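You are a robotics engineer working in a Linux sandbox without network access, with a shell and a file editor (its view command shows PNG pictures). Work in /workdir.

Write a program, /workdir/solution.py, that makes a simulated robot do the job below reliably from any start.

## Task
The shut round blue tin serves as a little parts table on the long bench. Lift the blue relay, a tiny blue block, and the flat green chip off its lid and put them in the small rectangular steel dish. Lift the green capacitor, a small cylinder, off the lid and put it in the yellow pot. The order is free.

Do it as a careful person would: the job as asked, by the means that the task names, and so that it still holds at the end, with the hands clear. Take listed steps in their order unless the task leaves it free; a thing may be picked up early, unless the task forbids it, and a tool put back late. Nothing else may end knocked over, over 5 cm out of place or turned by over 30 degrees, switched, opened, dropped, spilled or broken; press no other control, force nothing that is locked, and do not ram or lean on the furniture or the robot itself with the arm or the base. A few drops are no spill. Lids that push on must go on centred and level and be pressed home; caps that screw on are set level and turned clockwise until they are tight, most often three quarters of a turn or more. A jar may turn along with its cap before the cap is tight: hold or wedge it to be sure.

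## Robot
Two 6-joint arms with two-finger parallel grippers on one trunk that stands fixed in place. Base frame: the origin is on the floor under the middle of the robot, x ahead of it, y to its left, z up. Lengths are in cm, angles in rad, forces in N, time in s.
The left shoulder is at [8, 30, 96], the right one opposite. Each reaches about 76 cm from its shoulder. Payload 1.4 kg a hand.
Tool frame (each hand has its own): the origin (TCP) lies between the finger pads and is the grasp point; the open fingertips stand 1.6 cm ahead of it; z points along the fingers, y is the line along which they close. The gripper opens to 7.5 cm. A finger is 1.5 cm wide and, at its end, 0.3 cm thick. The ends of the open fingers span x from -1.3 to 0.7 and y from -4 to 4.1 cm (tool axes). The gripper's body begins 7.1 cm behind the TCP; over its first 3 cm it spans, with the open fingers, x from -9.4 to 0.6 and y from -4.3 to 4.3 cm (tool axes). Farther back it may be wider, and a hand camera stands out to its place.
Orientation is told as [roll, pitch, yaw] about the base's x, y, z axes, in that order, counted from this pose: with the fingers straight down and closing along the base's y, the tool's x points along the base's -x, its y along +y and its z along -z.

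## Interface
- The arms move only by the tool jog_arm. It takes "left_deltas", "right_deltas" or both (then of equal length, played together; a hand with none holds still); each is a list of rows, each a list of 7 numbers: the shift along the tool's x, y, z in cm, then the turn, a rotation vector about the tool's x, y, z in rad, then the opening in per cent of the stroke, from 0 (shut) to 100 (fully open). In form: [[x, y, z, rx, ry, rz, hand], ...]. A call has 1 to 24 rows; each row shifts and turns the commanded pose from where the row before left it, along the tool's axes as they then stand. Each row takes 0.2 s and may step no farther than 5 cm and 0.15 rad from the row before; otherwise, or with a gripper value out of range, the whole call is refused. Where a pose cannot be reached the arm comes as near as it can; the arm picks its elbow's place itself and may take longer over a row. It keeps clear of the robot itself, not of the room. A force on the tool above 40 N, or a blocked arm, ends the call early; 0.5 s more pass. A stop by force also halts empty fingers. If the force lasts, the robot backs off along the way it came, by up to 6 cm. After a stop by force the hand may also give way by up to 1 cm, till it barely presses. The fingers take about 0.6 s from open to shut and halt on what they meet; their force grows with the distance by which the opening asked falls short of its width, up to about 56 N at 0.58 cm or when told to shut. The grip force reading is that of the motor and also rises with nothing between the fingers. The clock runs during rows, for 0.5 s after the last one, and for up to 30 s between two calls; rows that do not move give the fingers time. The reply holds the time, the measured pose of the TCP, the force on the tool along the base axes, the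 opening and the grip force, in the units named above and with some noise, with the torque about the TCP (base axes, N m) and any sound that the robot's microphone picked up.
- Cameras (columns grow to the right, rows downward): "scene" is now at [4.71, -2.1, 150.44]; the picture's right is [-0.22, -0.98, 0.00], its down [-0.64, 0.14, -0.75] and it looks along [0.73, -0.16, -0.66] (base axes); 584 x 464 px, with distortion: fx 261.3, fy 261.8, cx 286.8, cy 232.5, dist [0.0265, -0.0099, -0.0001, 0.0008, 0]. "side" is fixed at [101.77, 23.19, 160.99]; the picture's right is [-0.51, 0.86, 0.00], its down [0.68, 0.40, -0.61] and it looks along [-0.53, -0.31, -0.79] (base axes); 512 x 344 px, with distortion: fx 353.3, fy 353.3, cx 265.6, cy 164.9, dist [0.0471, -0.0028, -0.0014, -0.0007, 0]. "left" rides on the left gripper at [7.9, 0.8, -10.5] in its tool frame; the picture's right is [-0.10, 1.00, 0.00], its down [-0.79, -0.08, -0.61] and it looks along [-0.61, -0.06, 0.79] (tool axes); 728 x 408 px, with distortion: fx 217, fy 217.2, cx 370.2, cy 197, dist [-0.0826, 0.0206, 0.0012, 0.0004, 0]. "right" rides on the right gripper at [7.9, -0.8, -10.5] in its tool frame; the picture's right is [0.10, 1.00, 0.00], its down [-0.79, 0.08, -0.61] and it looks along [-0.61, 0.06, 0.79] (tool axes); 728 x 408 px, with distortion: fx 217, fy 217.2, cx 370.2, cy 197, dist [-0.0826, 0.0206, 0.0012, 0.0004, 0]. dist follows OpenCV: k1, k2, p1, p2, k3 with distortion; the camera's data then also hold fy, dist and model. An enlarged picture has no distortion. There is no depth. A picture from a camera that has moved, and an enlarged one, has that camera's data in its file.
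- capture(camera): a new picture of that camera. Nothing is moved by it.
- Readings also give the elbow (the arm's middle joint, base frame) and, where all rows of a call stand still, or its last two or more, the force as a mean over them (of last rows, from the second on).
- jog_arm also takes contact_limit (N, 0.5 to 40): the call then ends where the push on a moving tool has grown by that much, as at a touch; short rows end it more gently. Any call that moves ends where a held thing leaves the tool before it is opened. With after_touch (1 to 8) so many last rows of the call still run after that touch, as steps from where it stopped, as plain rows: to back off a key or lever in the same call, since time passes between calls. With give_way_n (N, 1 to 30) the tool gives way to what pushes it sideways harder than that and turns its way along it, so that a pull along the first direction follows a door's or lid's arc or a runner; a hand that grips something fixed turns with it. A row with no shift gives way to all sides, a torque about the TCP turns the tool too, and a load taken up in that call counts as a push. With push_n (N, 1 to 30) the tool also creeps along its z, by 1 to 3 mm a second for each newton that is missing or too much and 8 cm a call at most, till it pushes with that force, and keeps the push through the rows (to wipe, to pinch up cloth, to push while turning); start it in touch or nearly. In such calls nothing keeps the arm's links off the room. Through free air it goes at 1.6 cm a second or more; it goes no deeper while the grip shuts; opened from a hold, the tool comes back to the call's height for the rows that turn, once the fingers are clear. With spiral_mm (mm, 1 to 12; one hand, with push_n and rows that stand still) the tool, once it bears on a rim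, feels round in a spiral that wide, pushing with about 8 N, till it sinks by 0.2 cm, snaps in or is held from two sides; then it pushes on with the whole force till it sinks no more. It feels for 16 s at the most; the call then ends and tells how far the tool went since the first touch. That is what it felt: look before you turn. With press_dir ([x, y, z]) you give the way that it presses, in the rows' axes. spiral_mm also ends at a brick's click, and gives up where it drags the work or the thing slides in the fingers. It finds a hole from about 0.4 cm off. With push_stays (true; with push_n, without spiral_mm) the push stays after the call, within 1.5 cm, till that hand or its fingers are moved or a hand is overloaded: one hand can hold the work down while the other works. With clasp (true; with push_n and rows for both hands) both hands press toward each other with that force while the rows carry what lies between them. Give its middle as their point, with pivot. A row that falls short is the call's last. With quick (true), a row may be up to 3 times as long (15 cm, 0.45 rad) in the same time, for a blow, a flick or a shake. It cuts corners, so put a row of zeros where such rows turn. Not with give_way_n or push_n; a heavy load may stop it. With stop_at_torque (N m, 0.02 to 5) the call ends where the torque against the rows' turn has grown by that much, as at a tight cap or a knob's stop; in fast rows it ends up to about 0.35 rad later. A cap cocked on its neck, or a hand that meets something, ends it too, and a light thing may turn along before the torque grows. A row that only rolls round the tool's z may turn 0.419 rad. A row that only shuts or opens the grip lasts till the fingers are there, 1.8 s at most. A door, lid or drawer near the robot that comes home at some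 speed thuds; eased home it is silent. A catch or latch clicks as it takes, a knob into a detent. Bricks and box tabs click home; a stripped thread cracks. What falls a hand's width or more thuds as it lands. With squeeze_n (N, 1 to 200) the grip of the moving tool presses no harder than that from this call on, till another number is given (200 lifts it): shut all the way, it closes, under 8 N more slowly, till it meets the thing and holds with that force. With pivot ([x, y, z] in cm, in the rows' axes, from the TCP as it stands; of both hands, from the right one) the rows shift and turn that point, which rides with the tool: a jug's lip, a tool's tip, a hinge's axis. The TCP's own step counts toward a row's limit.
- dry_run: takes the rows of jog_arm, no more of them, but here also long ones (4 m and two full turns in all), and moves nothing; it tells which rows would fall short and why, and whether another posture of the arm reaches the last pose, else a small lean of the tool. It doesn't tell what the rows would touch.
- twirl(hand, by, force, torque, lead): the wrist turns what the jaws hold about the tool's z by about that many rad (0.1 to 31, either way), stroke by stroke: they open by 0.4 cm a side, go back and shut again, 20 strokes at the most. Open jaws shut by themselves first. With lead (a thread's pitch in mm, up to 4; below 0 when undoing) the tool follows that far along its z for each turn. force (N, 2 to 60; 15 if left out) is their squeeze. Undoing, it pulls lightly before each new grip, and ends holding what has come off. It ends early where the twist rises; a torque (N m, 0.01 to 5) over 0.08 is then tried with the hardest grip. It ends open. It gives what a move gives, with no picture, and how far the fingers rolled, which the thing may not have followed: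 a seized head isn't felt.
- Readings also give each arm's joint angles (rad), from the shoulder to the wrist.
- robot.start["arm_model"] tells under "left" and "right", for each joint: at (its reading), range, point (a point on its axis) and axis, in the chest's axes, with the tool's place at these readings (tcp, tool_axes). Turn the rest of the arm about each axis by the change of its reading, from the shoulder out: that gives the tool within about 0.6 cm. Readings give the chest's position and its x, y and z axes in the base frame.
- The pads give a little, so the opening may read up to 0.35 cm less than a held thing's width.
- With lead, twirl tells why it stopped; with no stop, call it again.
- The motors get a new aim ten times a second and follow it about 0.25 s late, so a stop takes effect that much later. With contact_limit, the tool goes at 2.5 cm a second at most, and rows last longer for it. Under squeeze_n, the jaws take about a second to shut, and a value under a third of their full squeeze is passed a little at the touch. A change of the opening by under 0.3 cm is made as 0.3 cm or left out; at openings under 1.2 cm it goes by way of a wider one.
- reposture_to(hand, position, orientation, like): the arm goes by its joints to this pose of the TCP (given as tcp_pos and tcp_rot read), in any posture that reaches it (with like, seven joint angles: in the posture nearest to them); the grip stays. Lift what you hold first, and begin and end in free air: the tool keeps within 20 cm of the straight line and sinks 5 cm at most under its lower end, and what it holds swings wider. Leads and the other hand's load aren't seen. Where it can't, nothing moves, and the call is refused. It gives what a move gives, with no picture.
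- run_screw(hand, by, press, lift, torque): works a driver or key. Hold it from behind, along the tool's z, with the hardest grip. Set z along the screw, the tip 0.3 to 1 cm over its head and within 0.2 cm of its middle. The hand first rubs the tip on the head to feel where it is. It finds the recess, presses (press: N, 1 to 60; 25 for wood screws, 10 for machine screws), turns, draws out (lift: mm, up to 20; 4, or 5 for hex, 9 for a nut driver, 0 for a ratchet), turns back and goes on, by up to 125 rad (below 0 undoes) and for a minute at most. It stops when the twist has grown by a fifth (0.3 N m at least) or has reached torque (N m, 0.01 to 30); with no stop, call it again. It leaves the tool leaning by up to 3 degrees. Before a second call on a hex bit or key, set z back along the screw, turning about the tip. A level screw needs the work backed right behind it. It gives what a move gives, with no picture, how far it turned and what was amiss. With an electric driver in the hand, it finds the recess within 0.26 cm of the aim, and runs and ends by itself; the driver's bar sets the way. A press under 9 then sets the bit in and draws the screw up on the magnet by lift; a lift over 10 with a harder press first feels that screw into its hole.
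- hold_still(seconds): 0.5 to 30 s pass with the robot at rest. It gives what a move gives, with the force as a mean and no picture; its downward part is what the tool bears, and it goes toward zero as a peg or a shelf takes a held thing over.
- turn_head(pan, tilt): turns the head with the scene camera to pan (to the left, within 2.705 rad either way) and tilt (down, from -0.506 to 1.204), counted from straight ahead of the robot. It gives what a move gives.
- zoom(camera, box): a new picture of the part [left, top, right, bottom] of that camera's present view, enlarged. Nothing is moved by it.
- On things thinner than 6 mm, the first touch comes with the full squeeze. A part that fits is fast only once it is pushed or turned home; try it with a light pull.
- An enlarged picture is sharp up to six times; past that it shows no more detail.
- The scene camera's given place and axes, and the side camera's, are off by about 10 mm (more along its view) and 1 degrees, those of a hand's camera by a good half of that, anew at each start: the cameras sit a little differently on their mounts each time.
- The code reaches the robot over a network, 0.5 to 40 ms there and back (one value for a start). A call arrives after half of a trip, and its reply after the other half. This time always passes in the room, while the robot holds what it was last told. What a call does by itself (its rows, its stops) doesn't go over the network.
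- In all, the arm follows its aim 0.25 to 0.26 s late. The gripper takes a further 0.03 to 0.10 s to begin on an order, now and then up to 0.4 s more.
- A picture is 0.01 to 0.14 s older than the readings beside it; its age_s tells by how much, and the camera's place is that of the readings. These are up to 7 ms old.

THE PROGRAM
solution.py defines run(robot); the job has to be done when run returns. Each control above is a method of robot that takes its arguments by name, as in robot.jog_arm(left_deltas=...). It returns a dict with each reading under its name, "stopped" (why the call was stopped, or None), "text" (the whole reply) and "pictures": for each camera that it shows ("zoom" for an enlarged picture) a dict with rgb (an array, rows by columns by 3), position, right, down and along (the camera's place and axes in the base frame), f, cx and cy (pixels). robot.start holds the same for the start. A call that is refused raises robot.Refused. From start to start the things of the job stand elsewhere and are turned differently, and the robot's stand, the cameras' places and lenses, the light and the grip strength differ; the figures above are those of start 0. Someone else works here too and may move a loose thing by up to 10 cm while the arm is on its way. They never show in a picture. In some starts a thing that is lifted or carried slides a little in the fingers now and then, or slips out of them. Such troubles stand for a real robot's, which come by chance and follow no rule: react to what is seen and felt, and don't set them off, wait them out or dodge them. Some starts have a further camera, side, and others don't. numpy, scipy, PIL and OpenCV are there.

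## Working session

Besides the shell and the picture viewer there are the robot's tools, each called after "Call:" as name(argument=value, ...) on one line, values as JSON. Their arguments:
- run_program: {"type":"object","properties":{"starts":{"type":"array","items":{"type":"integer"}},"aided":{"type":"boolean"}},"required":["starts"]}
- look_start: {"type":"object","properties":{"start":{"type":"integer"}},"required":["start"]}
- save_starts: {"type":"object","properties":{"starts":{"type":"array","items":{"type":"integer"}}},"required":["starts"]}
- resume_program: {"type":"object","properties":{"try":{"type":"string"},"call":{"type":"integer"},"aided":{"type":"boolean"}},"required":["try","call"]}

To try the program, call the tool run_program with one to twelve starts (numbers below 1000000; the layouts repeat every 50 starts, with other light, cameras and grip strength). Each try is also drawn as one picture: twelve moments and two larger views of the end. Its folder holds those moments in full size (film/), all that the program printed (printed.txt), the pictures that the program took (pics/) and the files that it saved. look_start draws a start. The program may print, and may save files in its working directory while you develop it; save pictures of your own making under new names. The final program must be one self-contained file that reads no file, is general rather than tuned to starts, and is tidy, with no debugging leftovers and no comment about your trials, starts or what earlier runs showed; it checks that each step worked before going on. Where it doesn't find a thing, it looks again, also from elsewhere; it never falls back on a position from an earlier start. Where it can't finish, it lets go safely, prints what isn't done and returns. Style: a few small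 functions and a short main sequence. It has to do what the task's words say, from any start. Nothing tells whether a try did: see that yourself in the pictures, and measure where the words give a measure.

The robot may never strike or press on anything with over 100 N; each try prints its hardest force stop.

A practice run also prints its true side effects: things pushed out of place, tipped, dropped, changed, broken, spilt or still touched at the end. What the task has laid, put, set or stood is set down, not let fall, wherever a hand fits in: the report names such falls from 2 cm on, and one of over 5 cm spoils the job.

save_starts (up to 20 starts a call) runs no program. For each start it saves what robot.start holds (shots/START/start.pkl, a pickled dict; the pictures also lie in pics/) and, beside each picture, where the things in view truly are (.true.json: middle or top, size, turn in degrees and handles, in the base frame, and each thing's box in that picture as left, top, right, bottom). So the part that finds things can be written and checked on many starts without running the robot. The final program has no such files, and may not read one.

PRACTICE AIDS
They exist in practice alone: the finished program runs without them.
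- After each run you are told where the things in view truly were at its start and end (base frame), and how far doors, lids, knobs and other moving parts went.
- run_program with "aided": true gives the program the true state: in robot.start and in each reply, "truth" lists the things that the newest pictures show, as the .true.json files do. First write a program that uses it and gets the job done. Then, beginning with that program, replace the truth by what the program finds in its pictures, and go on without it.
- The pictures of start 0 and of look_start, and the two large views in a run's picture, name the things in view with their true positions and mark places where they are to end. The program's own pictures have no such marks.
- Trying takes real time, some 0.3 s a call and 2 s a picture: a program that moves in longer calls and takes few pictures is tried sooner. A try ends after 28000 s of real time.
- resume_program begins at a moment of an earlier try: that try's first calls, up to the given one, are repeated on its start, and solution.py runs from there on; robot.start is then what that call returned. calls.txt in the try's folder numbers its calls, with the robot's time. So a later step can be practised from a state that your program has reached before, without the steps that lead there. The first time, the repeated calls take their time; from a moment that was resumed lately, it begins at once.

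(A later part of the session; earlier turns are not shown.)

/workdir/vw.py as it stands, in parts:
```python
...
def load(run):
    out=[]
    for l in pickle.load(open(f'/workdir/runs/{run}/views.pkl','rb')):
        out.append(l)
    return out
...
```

```bash
cd /workdir && python - <<'E'
exec(open('vw.py').read().split("if __name__")[0])
for run in ('009_start0','009_start11'):
    L=load(run)
    print(run,len(L))
    for l in L:
        print(l['n'], 'f %.0f'%l['f'], l['eye'], ' '.join(f'{k[:3]} {v[0]:.2f}' for k,v in l['fits'].items()))
E
```

```text
009_start0 245
13 f 590 [  4.02  -0.01 148.99] dis 0.98 pot 0.96
14 f 1445 [  4.02  -0.01 148.99] chi 0.93 rel 0.72 cap 0.81
16 f 204 [ 35.84   9.28 100.49] dis 0.98 pot 0.94 chi 0.62 rel 0.62 cap 0.85
17 f 1065 [ 35.84   9.28 100.49] chi 0.95 rel 0.88 cap 0.29
19 f 204 [39.81  8.57 95.2 ] dis 0.98 pot 0.72 chi 0.59 rel 0.64 cap 0.76
20 f 782 [39.81  8.57 95.2 ] chi 0.94 rel 0.92 cap 0.45
22 f 204 [40.01  8.94 94.88] dis 0.97 pot 0.66 chi 0.62 rel 0.64 cap 0.74
23 f 761 [40.01  8.94 94.88] chi 0.94 rel 0.91 cap 0.49
26 f 204 [40.17  8.95 92.49] dis 0.97 pot 0.58 chi 0.70 rel 0.72 cap 0.59
27 f 1045 [40.17  8.95 92.49] chi 0.68 rel 0.40 cap 0.43
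29 f 204 [41.34  3.69 96.78] dis 0.44 pot 0.88 chi 0.45 rel 0.30 cap 0.95
30 f 948 [41.34  3.69 96.78] chi 0.61 rel 0.30 cap 0.89
32 f 204 [41.4   6.01 93.82] dis 0.45 pot 0.67 chi 0.94 rel 0.59 cap 0.58
33 f 844 [41.4   6.01 93.82] chi 0.95 rel 0.38 cap 0.55
35 f 204 [39.7   8.67 94.28] dis 0.98 pot 0.67 chi 0.63 rel 0.57 cap 0.75
36 f 761 [39.7   8.67 94.28] chi 0.95 rel 0.92 cap 0.53
38 f 204 [39.71  9.05 93.69] dis 0.98 pot 0.63 chi 0.62 rel 0.60 cap 0.74
39 f 1040 [39.71  9.05 93.69] chi 0.67 rel 0.44 cap 0.71
41 f 204 [43.37  1.96 91.3 ] dis 0.48 pot 0.51 chi 0.58 rel 0.17 cap 0.75
42 f 659 [43.37  1.96 91.3 ] chi 0.52 rel 0.30 cap 0.75
47 f 590 [  4.02  -0.01 148.99] dis 0.97 pot 0.96
48 f 1445 [  4.02  -0.01 148.99] chi 0.91 rel 0.74 cap 0.77
50 f 204 [ 31.93   2.83 102.37] dis 0.91 pot 0.93 chi 0.00 rel 0.56 cap 0.00
51 f 1055 [ 31.93   2.83 102.37] chi 0.94 rel 0.86 cap 0.80
53 f 204 [34.72  4.59 97.59] dis 0.87 pot 0.91 chi 0.73 rel 0.67 cap 0.82
54 f 793 [34.72  4.59 97.59] chi 0.93 rel 0.88 cap 0.85
57 f 204 [34.79  4.59 93.53] dis 0.76 pot 0.81 chi 0.44 rel 0.73 cap 0.87
58 f 717 [34.79  4.59 93.53] chi 0.65 rel 0.81 cap 0.88
61 f 204 [45.92 17.39 95.  ] dis 0.99 pot 0.00 chi 0.88 rel 0.48 cap 0.52
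62 f 540 [45.92 17.39 95.  ] dis 0.95
64 f 204 [51.21 16.96 82.88] dis 0.59 pot 0.00 chi 0.00 rel 0.76 cap 0.00
65 f 317 [51.21 16.96 82.88] dis 0.60
67 f 204 [55.6  23.98 82.37] dis 0.46 pot 0.00 chi 0.00 rel 0.00 cap 0.00
68 f 289 [55.6  23.98 82.37] dis 0.42
70 f 204 [32.3   7.17 99.22] dis 0.96 pot 0.92 chi 0.00 rel 0.38 cap 0.80
72 f 204 [35.12  6.9  97.42] dis 0.97 pot 0.86 chi 0.61 rel 0.34 cap 0.89
79 f 590 [  4.02  -0.01 148.99] dis 0.98 pot 0.95
80 f 1445 [  4.02  -0.01 148.99] chi 0.91 rel 0.62 cap 0.82
82 f 204 [ 37.27   9.02 101.13] dis 0.98 pot 0.93 chi 0.60 rel 0.66 cap 0.90
83 f 1023 [ 37.27   9.02 101.13] chi 0.95 rel 0.86 cap 0.30
85 f 204 [40.02  8.7  95.25] dis 0.98 pot 0.72 chi 0.63 rel 0.61 cap 0.76
86 f 774 [40.02  8.7  95.25] chi 0.95 rel 0.91 cap 0.41
89 f 204 [40.17  8.96 92.46] dis 0.97 pot 0.58 chi 0.70 rel 0.77 cap 0.57
90 f 1044 [40.17  8.96 92.46] chi 0.70 rel 0.43 cap 0.58
92 f 204 [44.23  6.1  97.03] dis 0.63 pot 0.87 chi 0.38 rel 0.27 cap 0.94
93 f 962 [44.23  6.1  97.03] chi 0.50 rel 0.17 cap 0.90
98 f 590 [  4.02  -0.01 148.99] dis 0.98 pot 0.95
99 f 1445 [  4.02  -0.01 148.99] chi 0.91 rel 0.61 cap 0.82
101 f 204 [ 35.86  -4.92 100.36] dis 0.70 pot 0.92 chi 0.51 rel 0.71 cap 0.92
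102 f 976 [ 35.86  -4.92 100.36] chi 0.44 rel 0.31 cap 0.95
104 f 204 [38.94 -3.76 96.9 ] dis 0.66 pot 0.94 chi 0.70 rel 0.81 cap 0.92
105 f 686 [38.94 -3.76 96.9 ] chi 0.46 rel 0.34 cap 0.92
107 f 204 [39.14 -4.33 96.  ] dis 0.68 pot 0.95 chi 0.74 rel 0.76 cap 0.92
108 f 661 [39.14 -4.33 96.  ] chi 0.46 rel 0.43 cap 0.94
111 f 204 [39.   -4.39 91.49] dis 0.72 pot 0.92 chi 0.58 rel 0.71 cap 0.84
112 f 571 [39.   -4.39 91.49] chi 0.60 rel 0.59 cap 0.89
115 f 204 [ 51.8  -22.91  94.26] dis 0.40 pot 0.95 chi 0.00 rel 0.00 cap 0.00
116 f 414 [ 51.8  -22.91  94.26] pot 0.95
118 f 204 [ 54.64 -24.57  91.35] dis 0.43 pot 0.23 chi 0.00 rel 0.00 cap 0.00
119 f 331 [ 54.64 -24.57  91.35] pot 0.93
125 f 590 [  4.02  -0.01 148.99] dis 0.98 pot 0.96
126 f 1445 [  4.02  -0.01 148.99] chi 0.92 rel 0.61 cap 0.35
127 f 1720 [  4.02  -0.01 148.99] chi 0.92 rel 0.74 cap 0.32
128 f 1616 [  4.02  -0.01 148.99] chi 0.89 rel 0.72 cap 0.53
129 f 1603 [  4.02  -0.01 148.99] chi 0.00 rel 0.36 cap 0.00
130 f 1561 [  4.02  -0.01 148.99] chi 0.92 rel 0.67 cap 0.34
131 f 1835 [  4.02  -0.01 148.99] chi 0.94 rel 0.56 cap 0.27
132 f 1826 [  4.02  -0.01 148.99] chi 0.00 rel 0.32 cap 0.00
133 f 1788 [  4.02  -0.01 148.99] chi 0.91 rel 0.47 cap 0.35
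135 f 204 [ 32.43   7.09 103.38] dis 0.96 pot 0.93 chi 0.00 rel 0.66 cap 0.00
136 f 1038 [ 32.43   7.09 103.38] chi 0.93 rel 0.76 cap 0.42
138 f 204 [34.87  6.31 99.05] dis 0.97 pot 0.94 chi 0.75 rel 0.73 cap 0.52
139 f 824 [34.87  6.31 99.05] chi 0.94 rel 0.69 cap 0.43
141 f 204 [35.3   6.72 98.16] dis 0.97 pot 0.92 chi 0.77 rel 0.76 cap 0.82
142 f 808 [35.3   6.72 98.16] chi 0.93 rel 0.89 cap 0.69
145 f 204 [35.34  6.7  94.54] dis 0.94 pot 0.77 chi 0.91 rel 0.73 cap 0.47
146 f 710 [35.34  6.7  94.54] chi 0.94 rel 0.85 cap 0.42
149 f 204 [48.47 21.9  95.31] dis 0.99 pot 0.51 chi 0.86 rel 0.43 cap 0.60
150 f 528 [48.47 21.9  95.31] dis 0.95
152 f 204 [52.27 21.49 82.31] dis 0.72 pot 0.00 chi 0.00 rel 0.48 cap 0.00
153 f 766 [52.27 21.49 82.31] dis 0.48
155 f 204 [32.31  6.94 99.37] dis 0.96 pot 0.94 chi 0.00 rel 0.35 cap 0.00
157 f 204 [35.47  6.71 97.59] dis 0.98 pot 0.89 chi 0.72 rel 0.35 cap 0.29
159 f 204 [35.21  7.02 96.27] dis 0.97 pot 0.82 chi 0.00 rel 0.33 cap 0.00
167 f 590 [  4.02  -0.01 148.99] dis 0.97 pot 0.97
168 f 1448 [  4.02  -0.01 148.99] chi 0.92 rel 0.72 cap 0.34
169 f 1720 [  4.02  -0.01 148.99] chi 0.93 rel 0.64 cap 0.33
170 f 1616 [  4.02  -0.01 148.99] chi 0.71 rel 0.75 cap 0.49
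171 f 1605 [  4.02  -0.01 148.99] chi 0.00 rel 0.35 cap 0.00
172 f 1563 [  4.02  -0.01 148.99] chi 0.94 rel 0.59 cap 0.32
173 f 1837 [  4.02  -0.01 148.99] chi 0.92 rel 0.56 cap 0.30
174 f 1828 [  4.02  -0.01 148.99] chi 0.00 rel 0.37 cap 0.00
175 f 1788 [  4.02  -0.01 148.99] chi 0.92 rel 0.48 cap 0.32
177 f 204 [ 40.81  27.24 109.75] dis 0.97 pot 0.78 chi 0.00 rel 0.00 cap 0.00
178 f 663 [ 40.81  27.24 109.75] chi 0.00 rel 0.37 cap 0.30
179 f 869 [ 40.81  27.24 109.75] chi 0.82 rel 0.97 cap 0.59
180 f 628 [ 40.81  27.24 109.75] chi 0.84 rel 0.54 cap 0.34
181 f 688 [ 40.81  27.24 109.75] chi 0.00 rel 0.74 cap 0.00
182 f 1021 [ 40.81  27.24 109.75] chi 0.00 rel 0.27 cap 0.00
183 f 822 [ 40.81  27.24 109.75] chi 0.92 rel 0.37 cap 0.26
186 f 204 [ 42.93 -23.12 109.03] dis 0.60 pot 0.94 chi 0.00 rel 0.00 cap 0.00
187 f 833 [ 42.93 -23.12 109.03] chi 0.92 rel 0.69 cap 0.42
188 f 634 [ 42.93 -23.12 109.03] chi 0.00 rel 0.29 cap 0.00
189 f 592 [ 42.93 -23.12 109.03] chi 0.92 rel 0.56 cap 0.60
190 f 980 [ 42.93 -23.12 109.03] chi 0.93 rel 0.39 cap 0.39
191 f 650 [ 42.93 -23.12 109.03] chi 0.00 rel 0.07 cap 0.00
192 f 780 [ 42.93 -23.12 109.03] chi 0.00 rel 0.21 cap 0.00
195 f 204 [ 37.08   8.9  101.23] dis 0.98 pot 0.92 chi 0.62 rel 0.71 cap 0.44
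196 f 1038 [ 37.08   8.9  101.23] chi 0.95 rel 0.87 cap 0.37
198 f 204 [40.12  8.78 95.76] dis 0.99 pot 0.75 chi 0.60 rel 0.64 cap 0.44
199 f 787 [40.12  8.78 95.76] chi 0.94 rel 0.91 cap 0.34
201 f 204 [40.18  9.05 94.75] dis 0.98 pot 0.68 chi 0.59 rel 0.39 cap 0.41
202 f 763 [40.18  9.05 94.75] chi 0.94 rel 0.92 cap 0.51
205 f 204 [40.19  9.19 92.41] dis 0.96 pot 0.56 chi 0.53 rel 0.78 cap 0.31
206 f 714 [40.19  9.19 92.41] chi 0.92 rel 0.87 cap 0.26
209 f 204 [48.58 15.6  93.83] dis 1.00 pot 0.00 chi 0.00 rel 0.00 cap 0.00
210 f 510 [48.58 15.6  93.83] dis 0.97
212 f 204 [51.54 16.21 82.94] dis 0.50 pot 0.00 chi 0.00 rel 0.74 cap 0.00
213 f 285 [51.54 16.21 82.94] dis 0.57
215 f 204 [55.27 23.51 82.3 ] dis 0.44 pot 0.00 chi 0.00 rel 0.00 cap 0.00
216 f 293 [55.27 23.51 82.3 ] dis 0.44
218 f 204 [32.04  7.32 99.59] dis 0.96 pot 0.93 chi 0.00 rel 0.79 cap 0.00
220 f 204 [34.01  2.19 95.52] dis 0.67 pot 0.94 chi 0.00 rel 0.71 cap 0.00
227 f 591 [  4.02  -0.01 148.99] dis 0.97 pot 0.96
228 f 1448 [  4.02  -0.01 148.99] chi 0.91 rel 0.61 cap 0.47
229 f 1718 [  4.02  -0.01 148.99] chi 0.00 rel 0.76 cap 0.00
230 f 1616 [  4.02  -0.01 148.99] chi 0.00 rel 0.74 cap 0.00
231 f 1607 [  4.02  -0.01 148.99] chi 0.00 rel 0.35 cap 0.00
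232 f 1561 [  4.02  -0.01 148.99] chi 0.93 rel 0.70 cap 0.47
233 f 1839 [  4.02  -0.01 148.99] chi 0.00 rel 0.30 cap 0.00
234 f 1826 [  4.02  -0.01 148.99] chi 0.00 rel 0.32 cap 0.00
235 f 1788 [  4.02  -0.01 148.99] chi 0.00 rel 0.22 cap 0.00
237 f 204 [ 40.88  26.88 110.09] dis 0.97 pot 0.84 chi 0.00 rel 0.00 cap 0.00
238 f 667 [ 40.88  26.88 110.09] chi 0.00 rel 0.39 cap 0.00
239 f 868 [ 40.88  26.88 110.09] chi 0.89 rel 0.97 cap 0.58
240 f 629 [ 40.88  26.88 110.09] chi 0.82 rel 0.57 cap 0.60
241 f 691 [ 40.88  26.88 110.09] chi 0.00 rel 0.73 cap 0.00
242 f 1021 [ 40.88  26.88 110.09] chi 0.00 rel 0.26 cap 0.00
243 f 822 [ 40.88  26.88 110.09] chi 0.00 rel 0.40 cap 0.00
246 f 204 [ 42.51 -23.19 109.12] dis 0.52 pot 0.94 chi 0.00 rel 0.00 cap 0.00
247 f 840 [ 42.51 -23.19 109.12] chi 0.89 rel 0.72 cap 0.46
248 f 638 [ 42.51 -23.19 109.12] chi 0.00 rel 0.28 cap 0.00
249 f 598 [ 42.51 -23.19 109.12] chi 0.90 rel 0.70 cap 0.44
250 f 987 [ 42.51 -23.19 109.12] chi 0.00 rel 0.21 cap 0.00
251 f 658 [ 42.51 -23.19 109.12] chi 0.00 rel 0.02 cap 0.00
252 f 788 [ 42.51 -23.19 109.12] chi 0.00 rel 0.21 cap 0.00
255 f 204 [ 32.27   8.03 103.04] dis 0.97 pot 0.92 chi 0.00 rel 0.62 cap 0.00
256 f 1052 [ 32.27   8.03 103.04] chi 0.95 rel 0.91 cap 0.24
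258 f 204 [35.29  6.9  98.51] dis 0.96 pot 0.92 chi 0.62 rel 0.78 cap 0.45
259 f 816 [35.29  6.9  98.51] chi 0.94 rel 0.88 cap 0.19
261 f 204 [35.61  6.97 97.63] dis 0.97 pot 0.88 chi 0.68 rel 0.81 cap 0.41
262 f 785 [35.61  6.97 97.63] chi 0.95 rel 0.64 cap 0.23
267 f 204 [35.37  7.01 94.33] dis 0.96 pot 0.76 chi 0.75 rel 0.68 cap 0.37
268 f 713 [35.37  7.01 94.33] chi 0.94 rel 0.85 cap 0.26
271 f 204 [47.97 18.53 94.1 ] dis 0.99 pot 0.58 chi 0.00 rel 0.40 cap 0.00
272 f 515 [47.97 18.53 94.1 ] dis 0.97
274 f 204 [51.76 18.95 82.73] dis 0.63 pot 0.00 chi 0.00 rel 0.59 cap 0.00
275 f 1339 [51.76 18.95 82.73] dis 0.69
277 f 204 [32.42  7.31 99.27] dis 0.96 pot 0.94 chi 0.61 rel 0.36 cap 0.46
279 f 204 [34.91  6.66 96.7 ] dis 0.96 pot 0.85 chi 0.64 rel 0.32 cap 0.39
281 f 204 [34.91  7.15 95.6 ] dis 0.97 pot 0.80 chi 0.64 rel 0.29 cap 0.41
288 f 591 [  4.02  -0.01 148.99] dis 0.98 pot 0.97
289 f 1449 [  4.02  -0.01 148.99] chi 0.90 rel 0.59 cap 0.49
290 f 1722 [  4.02  -0.01 148.99] chi 0.00 rel 0.62 cap 0.00
291 f 1617 [  4.02  -0.01 148.99] chi 0.00 rel 0.74 cap 0.00
292 f 1607 [  4.02  -0.01 148.99] chi 0.00 rel 0.35 cap 0.00
293 f 1563 [  4.02  -0.01 148.99] chi 0.93 rel 0.62 cap 0.47
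294 f 1837 [  4.02  -0.01 148.99] chi 0.00 rel 0.37 cap 0.00
295 f 1828 [  4.02  -0.01 148.99] chi 0.00 rel 0.34 cap 0.00
296 f 1791 [  4.02  -0.01 148.99] chi 0.00 rel 0.22 cap 0.00
298 f 204 [ 41.29  27.04 109.56] dis 0.97 pot 0.78 chi 0.00 rel 0.00 cap 0.00
299 f 657 [ 41.29  27.04 109.56] chi 0.00 rel 0.37 cap 0.00
300 f 865 [ 41.29  27.04 109.56] chi 0.90 rel 0.96 cap 0.64
301 f 625 [ 41.29  27.04 109.56] chi 0.85 rel 0.80 cap 0.64
302 f 685 [ 41.29  27.04 109.56] chi 0.00 rel 0.67 cap 0.00
303 f 1016 [ 41.29  27.04 109.56] chi 0.00 rel 0.42 cap 0.00
304 f 816 [ 41.29  27.04 109.56] chi 0.00 rel 0.44 cap 0.00
307 f 204 [ 42.33 -23.32 108.91] dis 0.60 pot 0.92 chi 0.00 rel 0.00 cap 0.00
308 f 839 [ 42.33 -23.32 108.91] chi 0.89 rel 0.72 cap 0.44
309 f 636 [ 42.33 -23.32 108.91] chi 0.00 rel 0.28 cap 0.00
310 f 598 [ 42.33 -23.32 108.91] chi 0.90 rel 0.69 cap 0.43
311 f 987 [ 42.33 -23.32 108.91] chi 0.00 rel 0.22 cap 0.00
312 f 659 [ 42.33 -23.32 108.91] chi 0.00 rel 0.13 cap 0.00
313 f 789 [ 42.33 -23.32 108.91] chi 0.00 rel 0.20 cap 0.00
316 f 204 [ 30.88   2.04 100.99] dis 0.85 pot 0.93 chi 0.62 rel 0.72 cap 0.49
317 f 1028 [ 30.88   2.04 100.99] chi 0.95 rel 0.91 cap 0.39
319 f 204 [33.69  1.59 95.71] dis 0.70 pot 0.95 chi 0.60 rel 0.70 cap 0.44
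320 f 795 [33.69  1.59 95.71] chi 0.95 rel 0.88 cap 0.38
322 f 204 [34.02  1.95 94.9 ] dis 0.69 pot 0.94 chi 0.58 rel 0.70 cap 0.39
323 f 764 [34.02  1.95 94.9 ] chi 0.95 rel 0.86 cap 0.37
326 f 204 [33.92  2.02 92.55] dis 0.73 pot 0.92 chi 0.64 rel 0.56 cap 0.36
327 f 722 [33.92  2.02 92.55] chi 0.92 rel 0.45 cap 0.53
330 f 204 [47.96 18.83 95.55] dis 0.99 pot 0.62 chi 0.00 rel 0.42 cap 0.00
331 f 536 [47.96 18.83 95.55] dis 0.94
333 f 204 [51.64 16.69 83.73] dis 0.46 pot 0.00 chi 0.00 rel 0.79 cap 0.00
334 f 282 [51.64 16.69 83.73] dis 0.59
336 f 204 [55.36 20.89 82.61] dis 0.65 pot 0.00 chi 0.00 rel 0.00 cap 0.00
337 f 262 [55.36 20.89 82.61] dis 0.46
339 f 204 [32.22  7.3  99.33] dis 0.96 pot 0.93 chi 0.00 rel 0.78 cap 0.00
341 f 204 [34.29  2.24 95.17] dis 0.66 pot 0.94 chi 0.00 rel 0.74 cap 0.00
348 f 591 [  4.02  -0.01 148.99] dis 0.98 pot 0.97
349 f 1449 [  4.02  -0.01 148.99] chi 0.91 rel 0.63 cap 0.47
350 f 1720 [  4.02  -0.01 148.99] chi 0.00 rel 0.75 cap 0.00
351 f 1617 [  4.02  -0.01 148.99] chi 0.00 rel 0.72 cap 0.00
352 f 1607 [  4.02  -0.01 148.99] chi 0.00 rel 0.35 cap 0.60
354 f 204 [ 54.88 -41.82  96.41] dis 0.55 pot 0.89 chi 0.00 rel 0.00 cap 0.00
355 f 1371 [ 54.88 -41.82  96.41] chi 0.00 rel 0.00 cap 0.52
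359 f 591 [  4.02  -0.01 148.99] dis 0.98 pot 0.97
360 f 1449 [  4.02  -0.01 148.99] chi 0.91 rel 0.62 cap 0.46
361 f 1720 [  4.02  -0.01 148.99] chi 0.00 rel 0.77 cap 0.00
362 f 1617 [  4.02  -0.01 148.99] chi 0.00 rel 0.73 cap 0.00
363 f 1607 [  4.02  -0.01 148.99] chi 0.00 rel 0.36 cap 0.60
365 f 204 [ 32.56   7.5  103.07] dis 0.97 pot 0.93 chi 0.00 rel 0.65 cap 0.56
366 f 1044 [ 32.56   7.5  103.07] chi 0.95 rel 0.73 cap 0.31
368 f 204 [35.24  6.56 99.05] dis 0.97 pot 0.94 chi 0.67 rel 0.70 cap 0.46
369 f 823 [35.24  6.56 99.05] chi 0.94 rel 0.87 cap 0.19
371 f 204 [35.65  7.06 97.47] dis 0.96 pot 0.86 chi 0.65 rel 0.81 cap 0.45
372 f 788 [35.65  7.06 97.47] chi 0.95 rel 0.61 cap 0.19
377 f 204 [35.61  7.03 94.44] dis 0.98 pot 0.76 chi 0.74 rel 0.72 cap 0.40
378 f 711 [35.61  7.03 94.44] chi 0.94 rel 0.65 cap 0.26
380 f 204 [ 32.74   7.5  102.24] dis 0.97 pot 0.92 chi 0.59 rel 0.70 cap 0.53
381 f 1018 [ 32.74   7.5  102.24] chi 0.95 rel 0.91 cap 0.20
383 f 204 [35.43  6.64 98.39] dis 0.96 pot 0.93 chi 0.66 rel 0.72 cap 0.48
384 f 818 [35.43  6.64 98.39] chi 0.95 rel 0.66 cap 0.20
386 f 204 [35.68  8.12 97.49] dis 0.97 pot 0.82 chi 0.59 rel 0.73 cap 0.40
387 f 796 [35.68  8.12 97.49] chi 0.94 rel 0.47 cap 0.23
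391 f 591 [  4.02  -0.01 148.99] dis 0.98 pot 0.97
392 f 1449 [  4.02  -0.01 148.99] chi 0.91 rel 0.61 cap 0.47
393 f 1720 [  4.02  -0.01 148.99] chi 0.00 rel 0.76 cap 0.00
394 f 1619 [  4.02  -0.01 148.99] chi 0.00 rel 0.71 cap 0.00
395 f 1607 [  4.02  -0.01 148.99] chi 0.00 rel 0.35 cap 0.60
397 f 204 [ 54.75 -41.92  96.53] dis 0.53 pot 0.89 chi 0.00 rel 0.00 cap 0.00
398 f 1381 [ 54.75 -41.92  96.53] chi 0.00 rel 0.00 cap 0.51
402 f 591 [  4.02  -0.01 148.99] dis 0.98 pot 0.97
403 f 1449 [  4.02  -0.01 148.99] chi 0.91 rel 0.62 cap 0.47
404 f 1720 [  4.02  -0.01 148.99] chi 0.00 rel 0.77 cap 0.00
405 f 1617 [  4.02  -0.01 148.99] chi 0.00 rel 0.72 cap 0.00
406 f 1607 [  4.02  -0.01 148.99] chi 0.00 rel 0.35 cap 0.60
408 f 204 [ 54.79 -41.86  96.57] dis 0.54 pot 0.89 chi 0.00 rel 0.00 cap 0.00
409 f 1379 [ 54.79 -41.86  96.57] chi 0.00 rel 0.00 cap 0.52
413 f 591 [  4.02  -0.01 148.99] dis 0.98 pot 0.97
414 f 1449 [  4.02  -0.01 148.99] chi 0.91 rel 0.63 cap 0.46
415 f 1720 [  4.02  -0.01 148.99] chi 0.00 rel 0.79 cap 0.00
416 f 1617 [  4.02  -0.01 148.99] chi 0.00 rel 0.73 cap 0.00
417 f 1607 [  4.02  -0.01 148.99] chi 0.00 rel 0.35 cap 0.60
009_start11 203
9 f 588 [  4.02  -0.01 148.99] dis 0.98 pot 0.91
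10 f 1422 [  4.02  -0.01 148.99] chi 0.90 rel 0.78 cap 0.86
12 f 204 [ 39.51   3.51 104.24] dis 0.60 pot 0.61 chi 0.63 rel 0.59 cap 0.96
13 f 925 [ 39.51   3.51 104.24] chi 0.94 rel 0.79 cap 0.38
15 f 204 [42.    3.19 96.17] dis 0.99 pot 0.48 chi 0.74 rel 0.47 cap 0.59
16 f 1036 [42.    3.19 96.17] chi 0.69 rel 0.55 cap 0.47
18 f 204 [45.56 -6.72 92.84] dis 0.51 pot 0.29 chi 0.50 rel 0.43 cap 0.61
19 f 626 [45.56 -6.72 92.84] chi 0.33 rel 0.02 cap 0.52
24 f 588 [  4.02  -0.01 148.99] dis 0.98 pot 0.92
25 f 1422 [  4.02  -0.01 148.99] chi 0.85 rel 0.78 cap 0.87
27 f 204 [ 33.9   -1.55 102.51] dis 0.99 pot 0.66 chi 0.63 rel 0.52 cap 0.80
28 f 900 [ 33.9   -1.55 102.51] chi 0.93 rel 0.61 cap 0.86
30 f 204 [36.96 -2.69 97.72] dis 0.64 pot 0.53 chi 0.61 rel 0.54 cap 0.72
31 f 688 [36.96 -2.69 97.72] chi 0.92 rel 0.80 cap 0.79
33 f 204 [37.13 -0.43 95.29] dis 0.98 pot 0.35 chi 0.54 rel 0.68 cap 0.58
34 f 655 [37.13 -0.43 95.29] chi 0.91 rel 0.76 cap 0.49
36 f 204 [37.65 -2.82 96.3 ] dis 0.69 pot 0.48 chi 0.63 rel 0.69 cap 0.73
37 f 633 [37.65 -2.82 96.3 ] chi 0.77 rel 0.77 cap 0.81
39 f 204 [37.4  -0.69 96.6 ] dis 0.71 pot 0.27 chi 0.58 rel 0.73 cap 0.65
40 f 665 [37.4  -0.69 96.6 ] chi 0.91 rel 0.72 cap 0.57
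43 f 204 [37.33 -0.45 93.24] dis 0.56 pot 0.37 chi 0.38 rel 0.74 cap 0.55
44 f 648 [37.33 -0.45 93.24] chi 0.68 rel 0.70 cap 0.58
46 f 204 [ 34.64  -0.56 100.38] dis 0.99 pot 0.53 chi 0.62 rel 0.59 cap 0.79
47 f 816 [ 34.64  -0.56 100.38] chi 0.92 rel 0.60 cap 0.78
49 f 204 [36.63 -0.12 98.54] dis 0.98 pot 0.49 chi 0.59 rel 0.66 cap 0.73
50 f 737 [36.63 -0.12 98.54] chi 0.90 rel 0.75 cap 0.59
52 f 204 [37.55 -3.01 96.37] dis 0.95 pot 0.49 chi 0.66 rel 0.68 cap 0.71
53 f 640 [37.55 -3.01 96.37] chi 0.82 rel 0.74 cap 0.84
55 f 204 [37.16 -0.51 95.96] dis 0.72 pot 0.30 chi 0.49 rel 0.53 cap 0.57
56 f 664 [37.16 -0.51 95.96] chi 0.90 rel 0.65 cap 0.57
61 f 204 [37.52 -0.46 93.84] dis 0.64 pot 0.45 chi 0.41 rel 0.61 cap 0.50
62 f 652 [37.52 -0.46 93.84] chi 0.95 rel 0.64 cap 0.65
64 f 204 [ 33.43   2.52 102.41] dis 0.53 pot 0.56 chi 0.60 rel 0.59 cap 0.43
65 f 933 [ 33.43   2.52 102.41] chi 0.93 rel 0.74 cap 0.93
67 f 204 [36.86 -3.42 97.17] dis 0.69 pot 0.58 chi 0.60 rel 0.56 cap 0.72
68 f 693 [36.86 -3.42 97.17] chi 0.79 rel 0.69 cap 0.73
70 f 204 [37.54 -0.29 95.97] dis 0.79 pot 0.24 chi 0.54 rel 0.51 cap 0.50
71 f 654 [37.54 -0.29 95.97] chi 0.91 rel 0.50 cap 0.38
75 f 589 [  4.02  -0.01 148.99] dis 0.98 pot 0.91
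76 f 1423 [  4.02  -0.01 148.99] chi 0.85 rel 0.76 cap 0.86
78 f 204 [ 53.09  20.01 100.22] dis 0.61 pot 0.48 chi 0.61 rel 0.70 cap 0.59
79 f 910 [ 53.09  20.01 100.22] chi 0.95 rel 0.62 cap 0.62
81 f 204 [53.2  15.75 91.53] dis 0.69 pot 0.08 chi 0.36 rel 0.27 cap 0.28
82 f 637 [53.2  15.75 91.53] chi 0.77 rel 0.64 cap 0.59
84 f 204 [41.42  7.69 97.1 ] dis 0.99 pot 0.34 chi 0.66 rel 0.64 cap 0.51
85 f 659 [41.42  7.69 97.1 ] chi 0.94 rel 0.91 cap 0.84
87 f 204 [52.92 15.8  94.42] dis 0.80 pot 0.35 chi 0.76 rel 0.72 cap 0.23
88 f 698 [52.92 15.8  94.42] chi 0.93 rel 0.66 cap 0.80
90 f 204 [52.86 15.44 92.58] dis 0.58 pot 0.17 chi 0.49 rel 0.62 cap 0.28
91 f 644 [52.86 15.44 92.58] chi 0.80 rel 0.74 cap 0.65
93 f 204 [53.75 16.88 92.56] dis 0.65 pot 0.18 chi 0.00 rel 0.54 cap 0.10
94 f 644 [53.75 16.88 92.56] chi 0.95 rel 0.47 cap 0.75
96 f 204 [53.21 15.34 92.24] dis 0.68 pot 0.18 chi 0.62 rel 0.66 cap 0.30
97 f 615 [53.21 15.34 92.24] chi 0.93 rel 0.47 cap 0.79
100 f 204 [39.81 -3.48 91.21] dis 0.37 pot 0.00 chi 0.48 rel 0.81 cap 0.52
101 f 632 [39.81 -3.48 91.21] chi 0.00 rel 0.86 cap 0.33
105 f 589 [  4.02  -0.01 148.99] dis 0.98 pot 0.92
106 f 1423 [  4.02  -0.01 148.99] chi 0.85 rel 0.76 cap 0.87
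108 f 204 [ 37.89  -6.39 105.53] dis 0.79 pot 0.96 chi 0.45 rel 0.77 cap 0.82
109 f 902 [ 37.89  -6.39 105.53] chi 0.41 rel 0.35 cap 0.92
111 f 204 [ 40.6   -6.55 100.71] dis 0.76 pot 0.82 chi 0.65 rel 0.78 cap 0.90
112 f 685 [ 40.6   -6.55 100.71] chi 0.46 rel 0.39 cap 0.92
115 f 204 [40.79 -6.78 95.63] dis 0.76 pot 0.75 chi 0.49 rel 0.75 cap 0.89
116 f 554 [40.79 -6.78 95.63] chi 0.58 rel 0.71 cap 0.91
119 f 204 [ 49.58 -22.16  99.29] dis 0.52 pot 0.93 chi 0.00 rel 0.32 cap 0.00
120 f 394 [ 49.58 -22.16  99.29] pot 0.88
122 f 204 [ 54.79 -21.64  95.31] dis 0.49 pot 0.90 chi 0.00 rel 0.21 cap 0.00
123 f 334 [ 54.79 -21.64  95.31] pot 0.90
125 f 204 [ 54.51 -21.61  93.93] dis 0.58 pot 0.90 chi 0.00 rel 0.19 cap 0.00
126 f 314 [ 54.51 -21.61  93.93] pot 0.25
128 f 204 [ 37.2   -8.31 101.89] dis 0.56 pot 0.96 chi 0.56 rel 0.81 cap 0.53
130 f 204 [39.54 -7.26 98.53] dis 0.51 pot 0.83 chi 0.43 rel 0.83 cap 0.29
132 f 204 [39.45 -7.08 97.61] dis 0.51 pot 0.79 chi 0.35 rel 0.83 cap 0.31
139 f 588 [  4.02  -0.01 148.99] dis 0.98 pot 0.92
140 f 1423 [  4.02  -0.01 148.99] chi 0.85 rel 0.67 cap 0.79
142 f 204 [ 33.52  -4.48 101.02] dis 0.95 pot 0.71 chi 0.62 rel 0.54 cap 0.89
143 f 884 [ 33.52  -4.48 101.02] chi 0.93 rel 0.84 cap 0.94
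145 f 204 [37.13 -2.94 97.14] dis 0.67 pot 0.52 chi 0.60 rel 0.52 cap 0.91
146 f 676 [37.13 -2.94 97.14] chi 0.73 rel 0.76 cap 0.84
149 f 204 [37.4  -3.41 93.06] dis 0.71 pot 0.44 chi 0.53 rel 0.73 cap 0.81
150 f 691 [37.4  -3.41 93.06] chi 0.85 rel 0.77 cap 0.69
152 f 204 [ 35.06  -1.79 101.01] dis 0.98 pot 0.62 chi 0.62 rel 0.66 cap 0.92
153 f 818 [ 35.06  -1.79 101.01] chi 0.94 rel 0.82 cap 0.75
155 f 204 [37.05 -3.65 97.02] dis 0.94 pot 0.59 chi 0.61 rel 0.64 cap 0.93
156 f 686 [37.05 -3.65 97.02] chi 0.69 rel 0.79 cap 0.83
158 f 204 [37.19 -2.37 95.08] dis 0.65 pot 0.38 chi 0.74 rel 0.67 cap 0.65
159 f 661 [37.19 -2.37 95.08] chi 0.78 rel 0.75 cap 0.87
161 f 204 [37.77 -2.91 97.54] dis 0.63 pot 0.47 chi 0.64 rel 0.51 cap 0.92
162 f 672 [37.77 -2.91 97.54] chi 0.93 rel 0.78 cap 0.88
164 f 204 [37.03 -0.44 95.94] dis 0.65 pot 0.44 chi 0.66 rel 0.53 cap 0.57
165 f 662 [37.03 -0.44 95.94] chi 0.90 rel 0.51 cap 0.66
169 f 588 [  4.02  -0.01 148.99] dis 0.98 pot 0.92
170 f 1421 [  4.02  -0.01 148.99] chi 0.84 rel 0.72 cap 0.78
172 f 204 [ 53.18  20.   100.2 ] dis 0.59 pot 0.47 chi 0.63 rel 0.73 cap 0.56
173 f 909 [ 53.18  20.   100.2 ] chi 0.93 rel 0.59 cap 0.62
175 f 204 [53.33 15.56 91.62] dis 0.72 pot 0.07 chi 0.00 rel 0.25 cap 0.00
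176 f 629 [53.33 15.56 91.62] chi 0.62 rel 0.64 cap 0.49
178 f 204 [40.29  6.66 97.16] dis 0.99 pot 0.73 chi 0.60 rel 0.63 cap 0.76
179 f 1065 [40.29  6.66 97.16] chi 0.58 rel 0.59 cap 0.90
181 f 204 [45.59 -2.76 94.3 ] dis 0.50 pot 0.31 chi 0.52 rel 0.32 cap 0.39
182 f 648 [45.59 -2.76 94.3 ] chi 0.56 rel 0.33 cap 0.43
184 f 204 [45.22 -0.64 92.33] dis 0.69 pot 0.47 chi 0.46 rel 0.79 cap 0.58
185 f 640 [45.22 -0.64 92.33] chi 0.29 rel 0.35 cap 0.53
190 f 588 [  4.02  -0.01 148.99] dis 0.98 pot 0.92
191 f 1421 [  4.02  -0.01 148.99] chi 0.85 rel 0.75 cap 0.78
193 f 204 [ 36.96  -5.12 105.07] dis 0.83 pot 0.92 chi 0.44 rel 0.74 cap 0.84
194 f 902 [ 36.96  -5.12 105.07] chi 0.98 rel 0.86 cap 0.92
196 f 204 [ 39.52  -5.11 101.32] dis 0.81 pot 0.78 chi 0.64 rel 0.81 cap 0.91
197 f 699 [ 39.52  -5.11 101.32] chi 0.88 rel 0.91 cap 0.93
200 f 204 [39.83 -5.28 96.38] dis 0.56 pot 0.72 chi 0.59 rel 0.86 cap 0.90
201 f 548 [39.83 -5.28 96.38] chi 0.62 rel 0.91 cap 0.92
204 f 204 [ 49.5  -22.32  99.26] dis 0.48 pot 0.91 chi 0.00 rel 0.40 cap 0.00
205 f 398 [ 49.5  -22.32  99.26] pot 0.86
207 f 204 [ 54.98 -21.68  95.26] dis 0.53 pot 0.88 chi 0.00 rel 0.30 cap 0.00
208 f 334 [ 54.98 -21.68  95.26] pot 0.85
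210 f 204 [ 54.71 -21.17  93.98] dis 0.53 pot 0.87 chi 0.00 rel 0.44 cap 0.00
211 f 320 [ 54.71 -21.17  93.98] pot 0.26
213 f 204 [ 36.71  -8.43 101.73] dis 0.55 pot 0.96 chi 0.50 rel 0.83 cap 0.45
215 f 204 [39.12 -9.35 98.56] dis 0.49 pot 0.92 chi 0.32 rel 0.80 cap 0.24
222 f 588 [  4.02  -0.01 148.99] dis 0.98 pot 0.91
223 f 1423 [  4.02  -0.01 148.99] chi 0.85 rel 0.76 cap 0.88
225 f 204 [ 33.82  -4.44 100.74] dis 0.96 pot 0.70 chi 0.50 rel 0.57 cap 0.91
226 f 874 [ 33.82  -4.44 100.74] chi 0.93 rel 0.83 cap 0.47
228 f 204 [37.31 -2.88 97.34] dis 0.65 pot 0.52 chi 0.65 rel 0.52 cap 0.74
229 f 674 [37.31 -2.88 97.34] chi 0.75 rel 0.79 cap 0.42
232 f 204 [37.37 -3.19 93.03] dis 0.63 pot 0.29 chi 0.74 rel 0.74 cap 0.45
233 f 691 [37.37 -3.19 93.03] chi 0.76 rel 0.77 cap 0.09
236 f 204 [34.7  -0.33 99.86] dis 0.98 pot 0.49 chi 0.59 rel 0.40 cap 0.72
238 f 204 [37.3  -0.42 97.44] dis 0.66 pot 0.43 chi 0.63 rel 0.33 cap 0.72
245 f 590 [  4.02  -0.01 148.99] dis 0.98 pot 0.91
246 f 1424 [  4.02  -0.01 148.99] chi 0.84 rel 0.79 cap 0.86
248 f 204 [ 37.51   2.09 103.43] dis 0.99 pot 0.58 chi 0.63 rel 0.66 cap 0.92
249 f 928 [ 37.51   2.09 103.43] chi 0.94 rel 0.83 cap 0.37
251 f 204 [53.08 15.98 94.44] dis 0.51 pot 0.35 chi 0.61 rel 0.71 cap 0.29
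252 f 670 [53.08 15.98 94.44] chi 0.92 rel 0.66 cap 0.85
254 f 204 [53.17 15.34 92.52] dis 0.59 pot 0.12 chi 0.00 rel 0.34 cap 0.31
255 f 645 [53.17 15.34 92.52] chi 0.63 rel 0.45 cap 0.87
257 f 204 [53.7  15.12 91.74] dis 0.59 pot 0.09 chi 0.00 rel 0.26 cap 0.34
258 f 638 [53.7  15.12 91.74] chi 0.87 rel 0.60 cap 0.88
260 f 204 [44.51  9.9  96.72] dis 0.50 pot 0.43 chi 0.81 rel 0.70 cap 0.62
261 f 598 [44.51  9.9  96.72] chi 0.92 rel 0.84 cap 0.90
263 f 204 [53.01 15.67 93.41] dis 0.58 pot 0.26 chi 0.59 rel 0.66 cap 0.25
264 f 640 [53.01 15.67 93.41] chi 0.93 rel 0.71 cap 0.85
266 f 204 [52.92 15.45 92.31] dis 0.61 pot 0.21 chi 0.51 rel 0.50 cap 0.30
267 f 650 [52.92 15.45 92.31] chi 0.63 rel 0.54 cap 0.86
269 f 204 [53.83 14.65 91.09] dis 0.63 pot 0.00 chi 0.53 rel 0.29 cap 0.31
270 f 621 [53.83 14.65 91.09] chi 0.93 rel 0.66 cap 0.89
275 f 590 [  4.02  -0.01 148.99] dis 0.98 pot 0.91
276 f 1424 [  4.02  -0.01 148.99] chi 0.84 rel 0.78 cap 0.86
278 f 204 [ 37.42  -8.17 104.84] dis 0.77 pot 0.98 chi 0.47 rel 0.67 cap 0.86
279 f 882 [ 37.42  -8.17 104.84] chi 0.41 rel 0.37 cap 0.92
281 f 204 [ 39.64  -7.93 101.18] dis 0.73 pot 0.96 chi 0.75 rel 0.73 cap 0.87
282 f 697 [ 39.64  -7.93 101.18] chi 0.46 rel 0.44 cap 0.92
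285 f 204 [39.89 -7.99 96.24] dis 0.70 pot 0.95 chi 0.56 rel 0.82 cap 0.91
286 f 557 [39.89 -7.99 96.24] chi 0.52 rel 0.45 cap 0.92
289 f 204 [ 50.47 -22.31  97.34] dis 0.49 pot 0.89 chi 0.00 rel 0.32 cap 0.00
290 f 423 [ 50.47 -22.31  97.34] pot 0.84
292 f 204 [ 55.3  -21.1   94.59] dis 0.53 pot 0.89 chi 0.00 rel 0.07 cap 0.00
293 f 317 [ 55.3  -21.1   94.59] pot 0.96
295 f 204 [ 55.51 -20.54  93.59] dis 0.52 pot 0.85 chi 0.00 rel 0.51 cap 0.00
296 f 303 [ 55.51 -20.54  93.59] pot 0.23
298 f 204 [ 37.27  -3.89 101.55] dis 0.84 pot 0.78 chi 0.69 rel 0.73 cap 0.60
300 f 204 [38.85 -6.82 98.5 ] dis 0.59 pot 0.80 chi 0.64 rel 0.78 cap 0.37
302 f 204 [39.23 -7.05 97.49] dis 0.72 pot 0.77 chi 0.55 rel 0.77 cap 0.40
309 f 590 [  4.02  -0.01 148.99] dis 0.99 pot 0.91
310 f 1426 [  4.02  -0.01 148.99] chi 0.85 rel 0.77 cap 0.79
312 f 204 [ 32.97  -1.62 102.05] dis 0.98 pot 0.64 chi 0.58 rel 0.55 cap 0.88
313 f 893 [ 32.97  -1.62 102.05] chi 0.92 rel 0.70 cap 0.92
315 f 204 [36.24 -0.64 98.72] dis 0.99 pot 0.49 chi 0.61 rel 0.61 cap 0.91
316 f 693 [36.24 -0.64 98.72] chi 0.92 rel 0.70 cap 0.87
319 f 204 [36.1  -0.02 94.41] dis 0.68 pot 0.26 chi 0.67 rel 0.56 cap 0.62
320 f 638 [36.1  -0.02 94.41] chi 0.95 rel 0.71 cap 0.43
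322 f 204 [ 33.82  -4.   100.31] dis 0.98 pot 0.66 chi 0.61 rel 0.57 cap 0.92
323 f 797 [ 33.82  -4.   100.31] chi 0.92 rel 0.67 cap 0.93
325 f 204 [35.76 -1.73 98.26] dis 0.61 pot 0.51 chi 0.56 rel 0.68 cap 0.93
326 f 697 [35.76 -1.73 98.26] chi 0.93 rel 0.82 cap 0.91
328 f 204 [36.46 -1.02 97.02] dis 0.68 pot 0.47 chi 0.56 rel 0.64 cap 0.68
329 f 647 [36.46 -1.02 97.02] chi 0.92 rel 0.71 cap 0.83
331 f 204 [36.29 -0.41 96.26] dis 0.67 pot 0.20 chi 0.51 rel 0.62 cap 0.67
332 f 649 [36.29 -0.41 96.26] chi 0.86 rel 0.69 cap 0.60
334 f 204 [36.22 -0.02 98.86] dis 0.98 pot 0.34 chi 0.61 rel 0.59 cap 0.91
335 f 701 [36.22 -0.02 98.86] chi 0.91 rel 0.53 cap 0.91
339 f 591 [  4.02  -0.01 148.99] dis 0.98 pot 0.89
340 f 1428 [  4.02  -0.01 148.99] chi 0.85 rel 0.84 cap 0.79
342 f 204 [ 37.71  -5.78 104.94] dis 0.84 pot 0.90 chi 0.69 rel 0.75 cap 0.81
343 f 894 [ 37.71  -5.78 104.94] chi 0.93 rel 0.91 cap 0.93
345 f 204 [ 40.02  -5.45 101.09] dis 0.87 pot 0.74 chi 0.68 rel 0.76 cap 0.89
346 f 702 [ 40.02  -5.45 101.09] chi 0.97 rel 0.91 cap 0.93
348 f 204 [ 40.41  -5.5  100.61] dis 0.87 pot 0.72 chi 0.70 rel 0.74 cap 0.87
349 f 671 [ 40.41  -5.5  100.61] chi 0.96 rel 0.91 cap 0.94
352 f 204 [40.8  -5.48 96.55] dis 0.55 pot 0.46 chi 0.65 rel 0.80 cap 0.92
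353 f 539 [40.8  -5.48 96.55] chi 0.80 rel 0.92 cap 0.94
356 f 204 [ 50.04 -19.69  97.61] dis 0.61 pot 0.83 chi 0.00 rel 0.05 cap 0.00
357 f 385 [ 50.04 -19.69  97.61] pot 0.75
359 f 204 [ 54.93 -19.11  94.38] dis 0.47 pot 0.28 chi 0.00 rel 0.58 cap 0.00
360 f 329 [ 54.93 -19.11  94.38] pot 0.23
365 f 591 [  4.02  -0.01 148.99] dis 0.99 pot 0.89
366 f 1427 [  4.02  -0.01 148.99] chi 0.85 rel 0.82 cap 0.43
367 f 1528 [  4.02  -0.01 148.99] chi 0.85 rel 0.83 cap 0.42
368 f 1567 [  4.02  -0.01 148.99] chi 0.88 rel 0.36 cap 0.68
369 f 1610 [  4.02  -0.01 148.99] chi 0.00 rel 0.28 cap 0.00
370 f 1539 [  4.02  -0.01 148.99] chi 0.85 rel 0.80 cap 0.43
371 f 1804 [  4.02  -0.01 148.99] chi 0.74 rel 0.36 cap 0.81
```

View /workdir/start0/pics/000_scene.png

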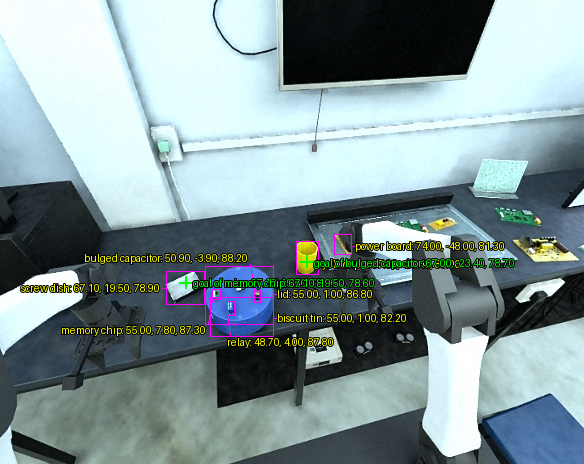

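```bash
cd /workdir && python vw.py 009_start0 14 17 23 27 51 58 009_start11 10 28 40 194 201 252
```

```text
(no output)
```

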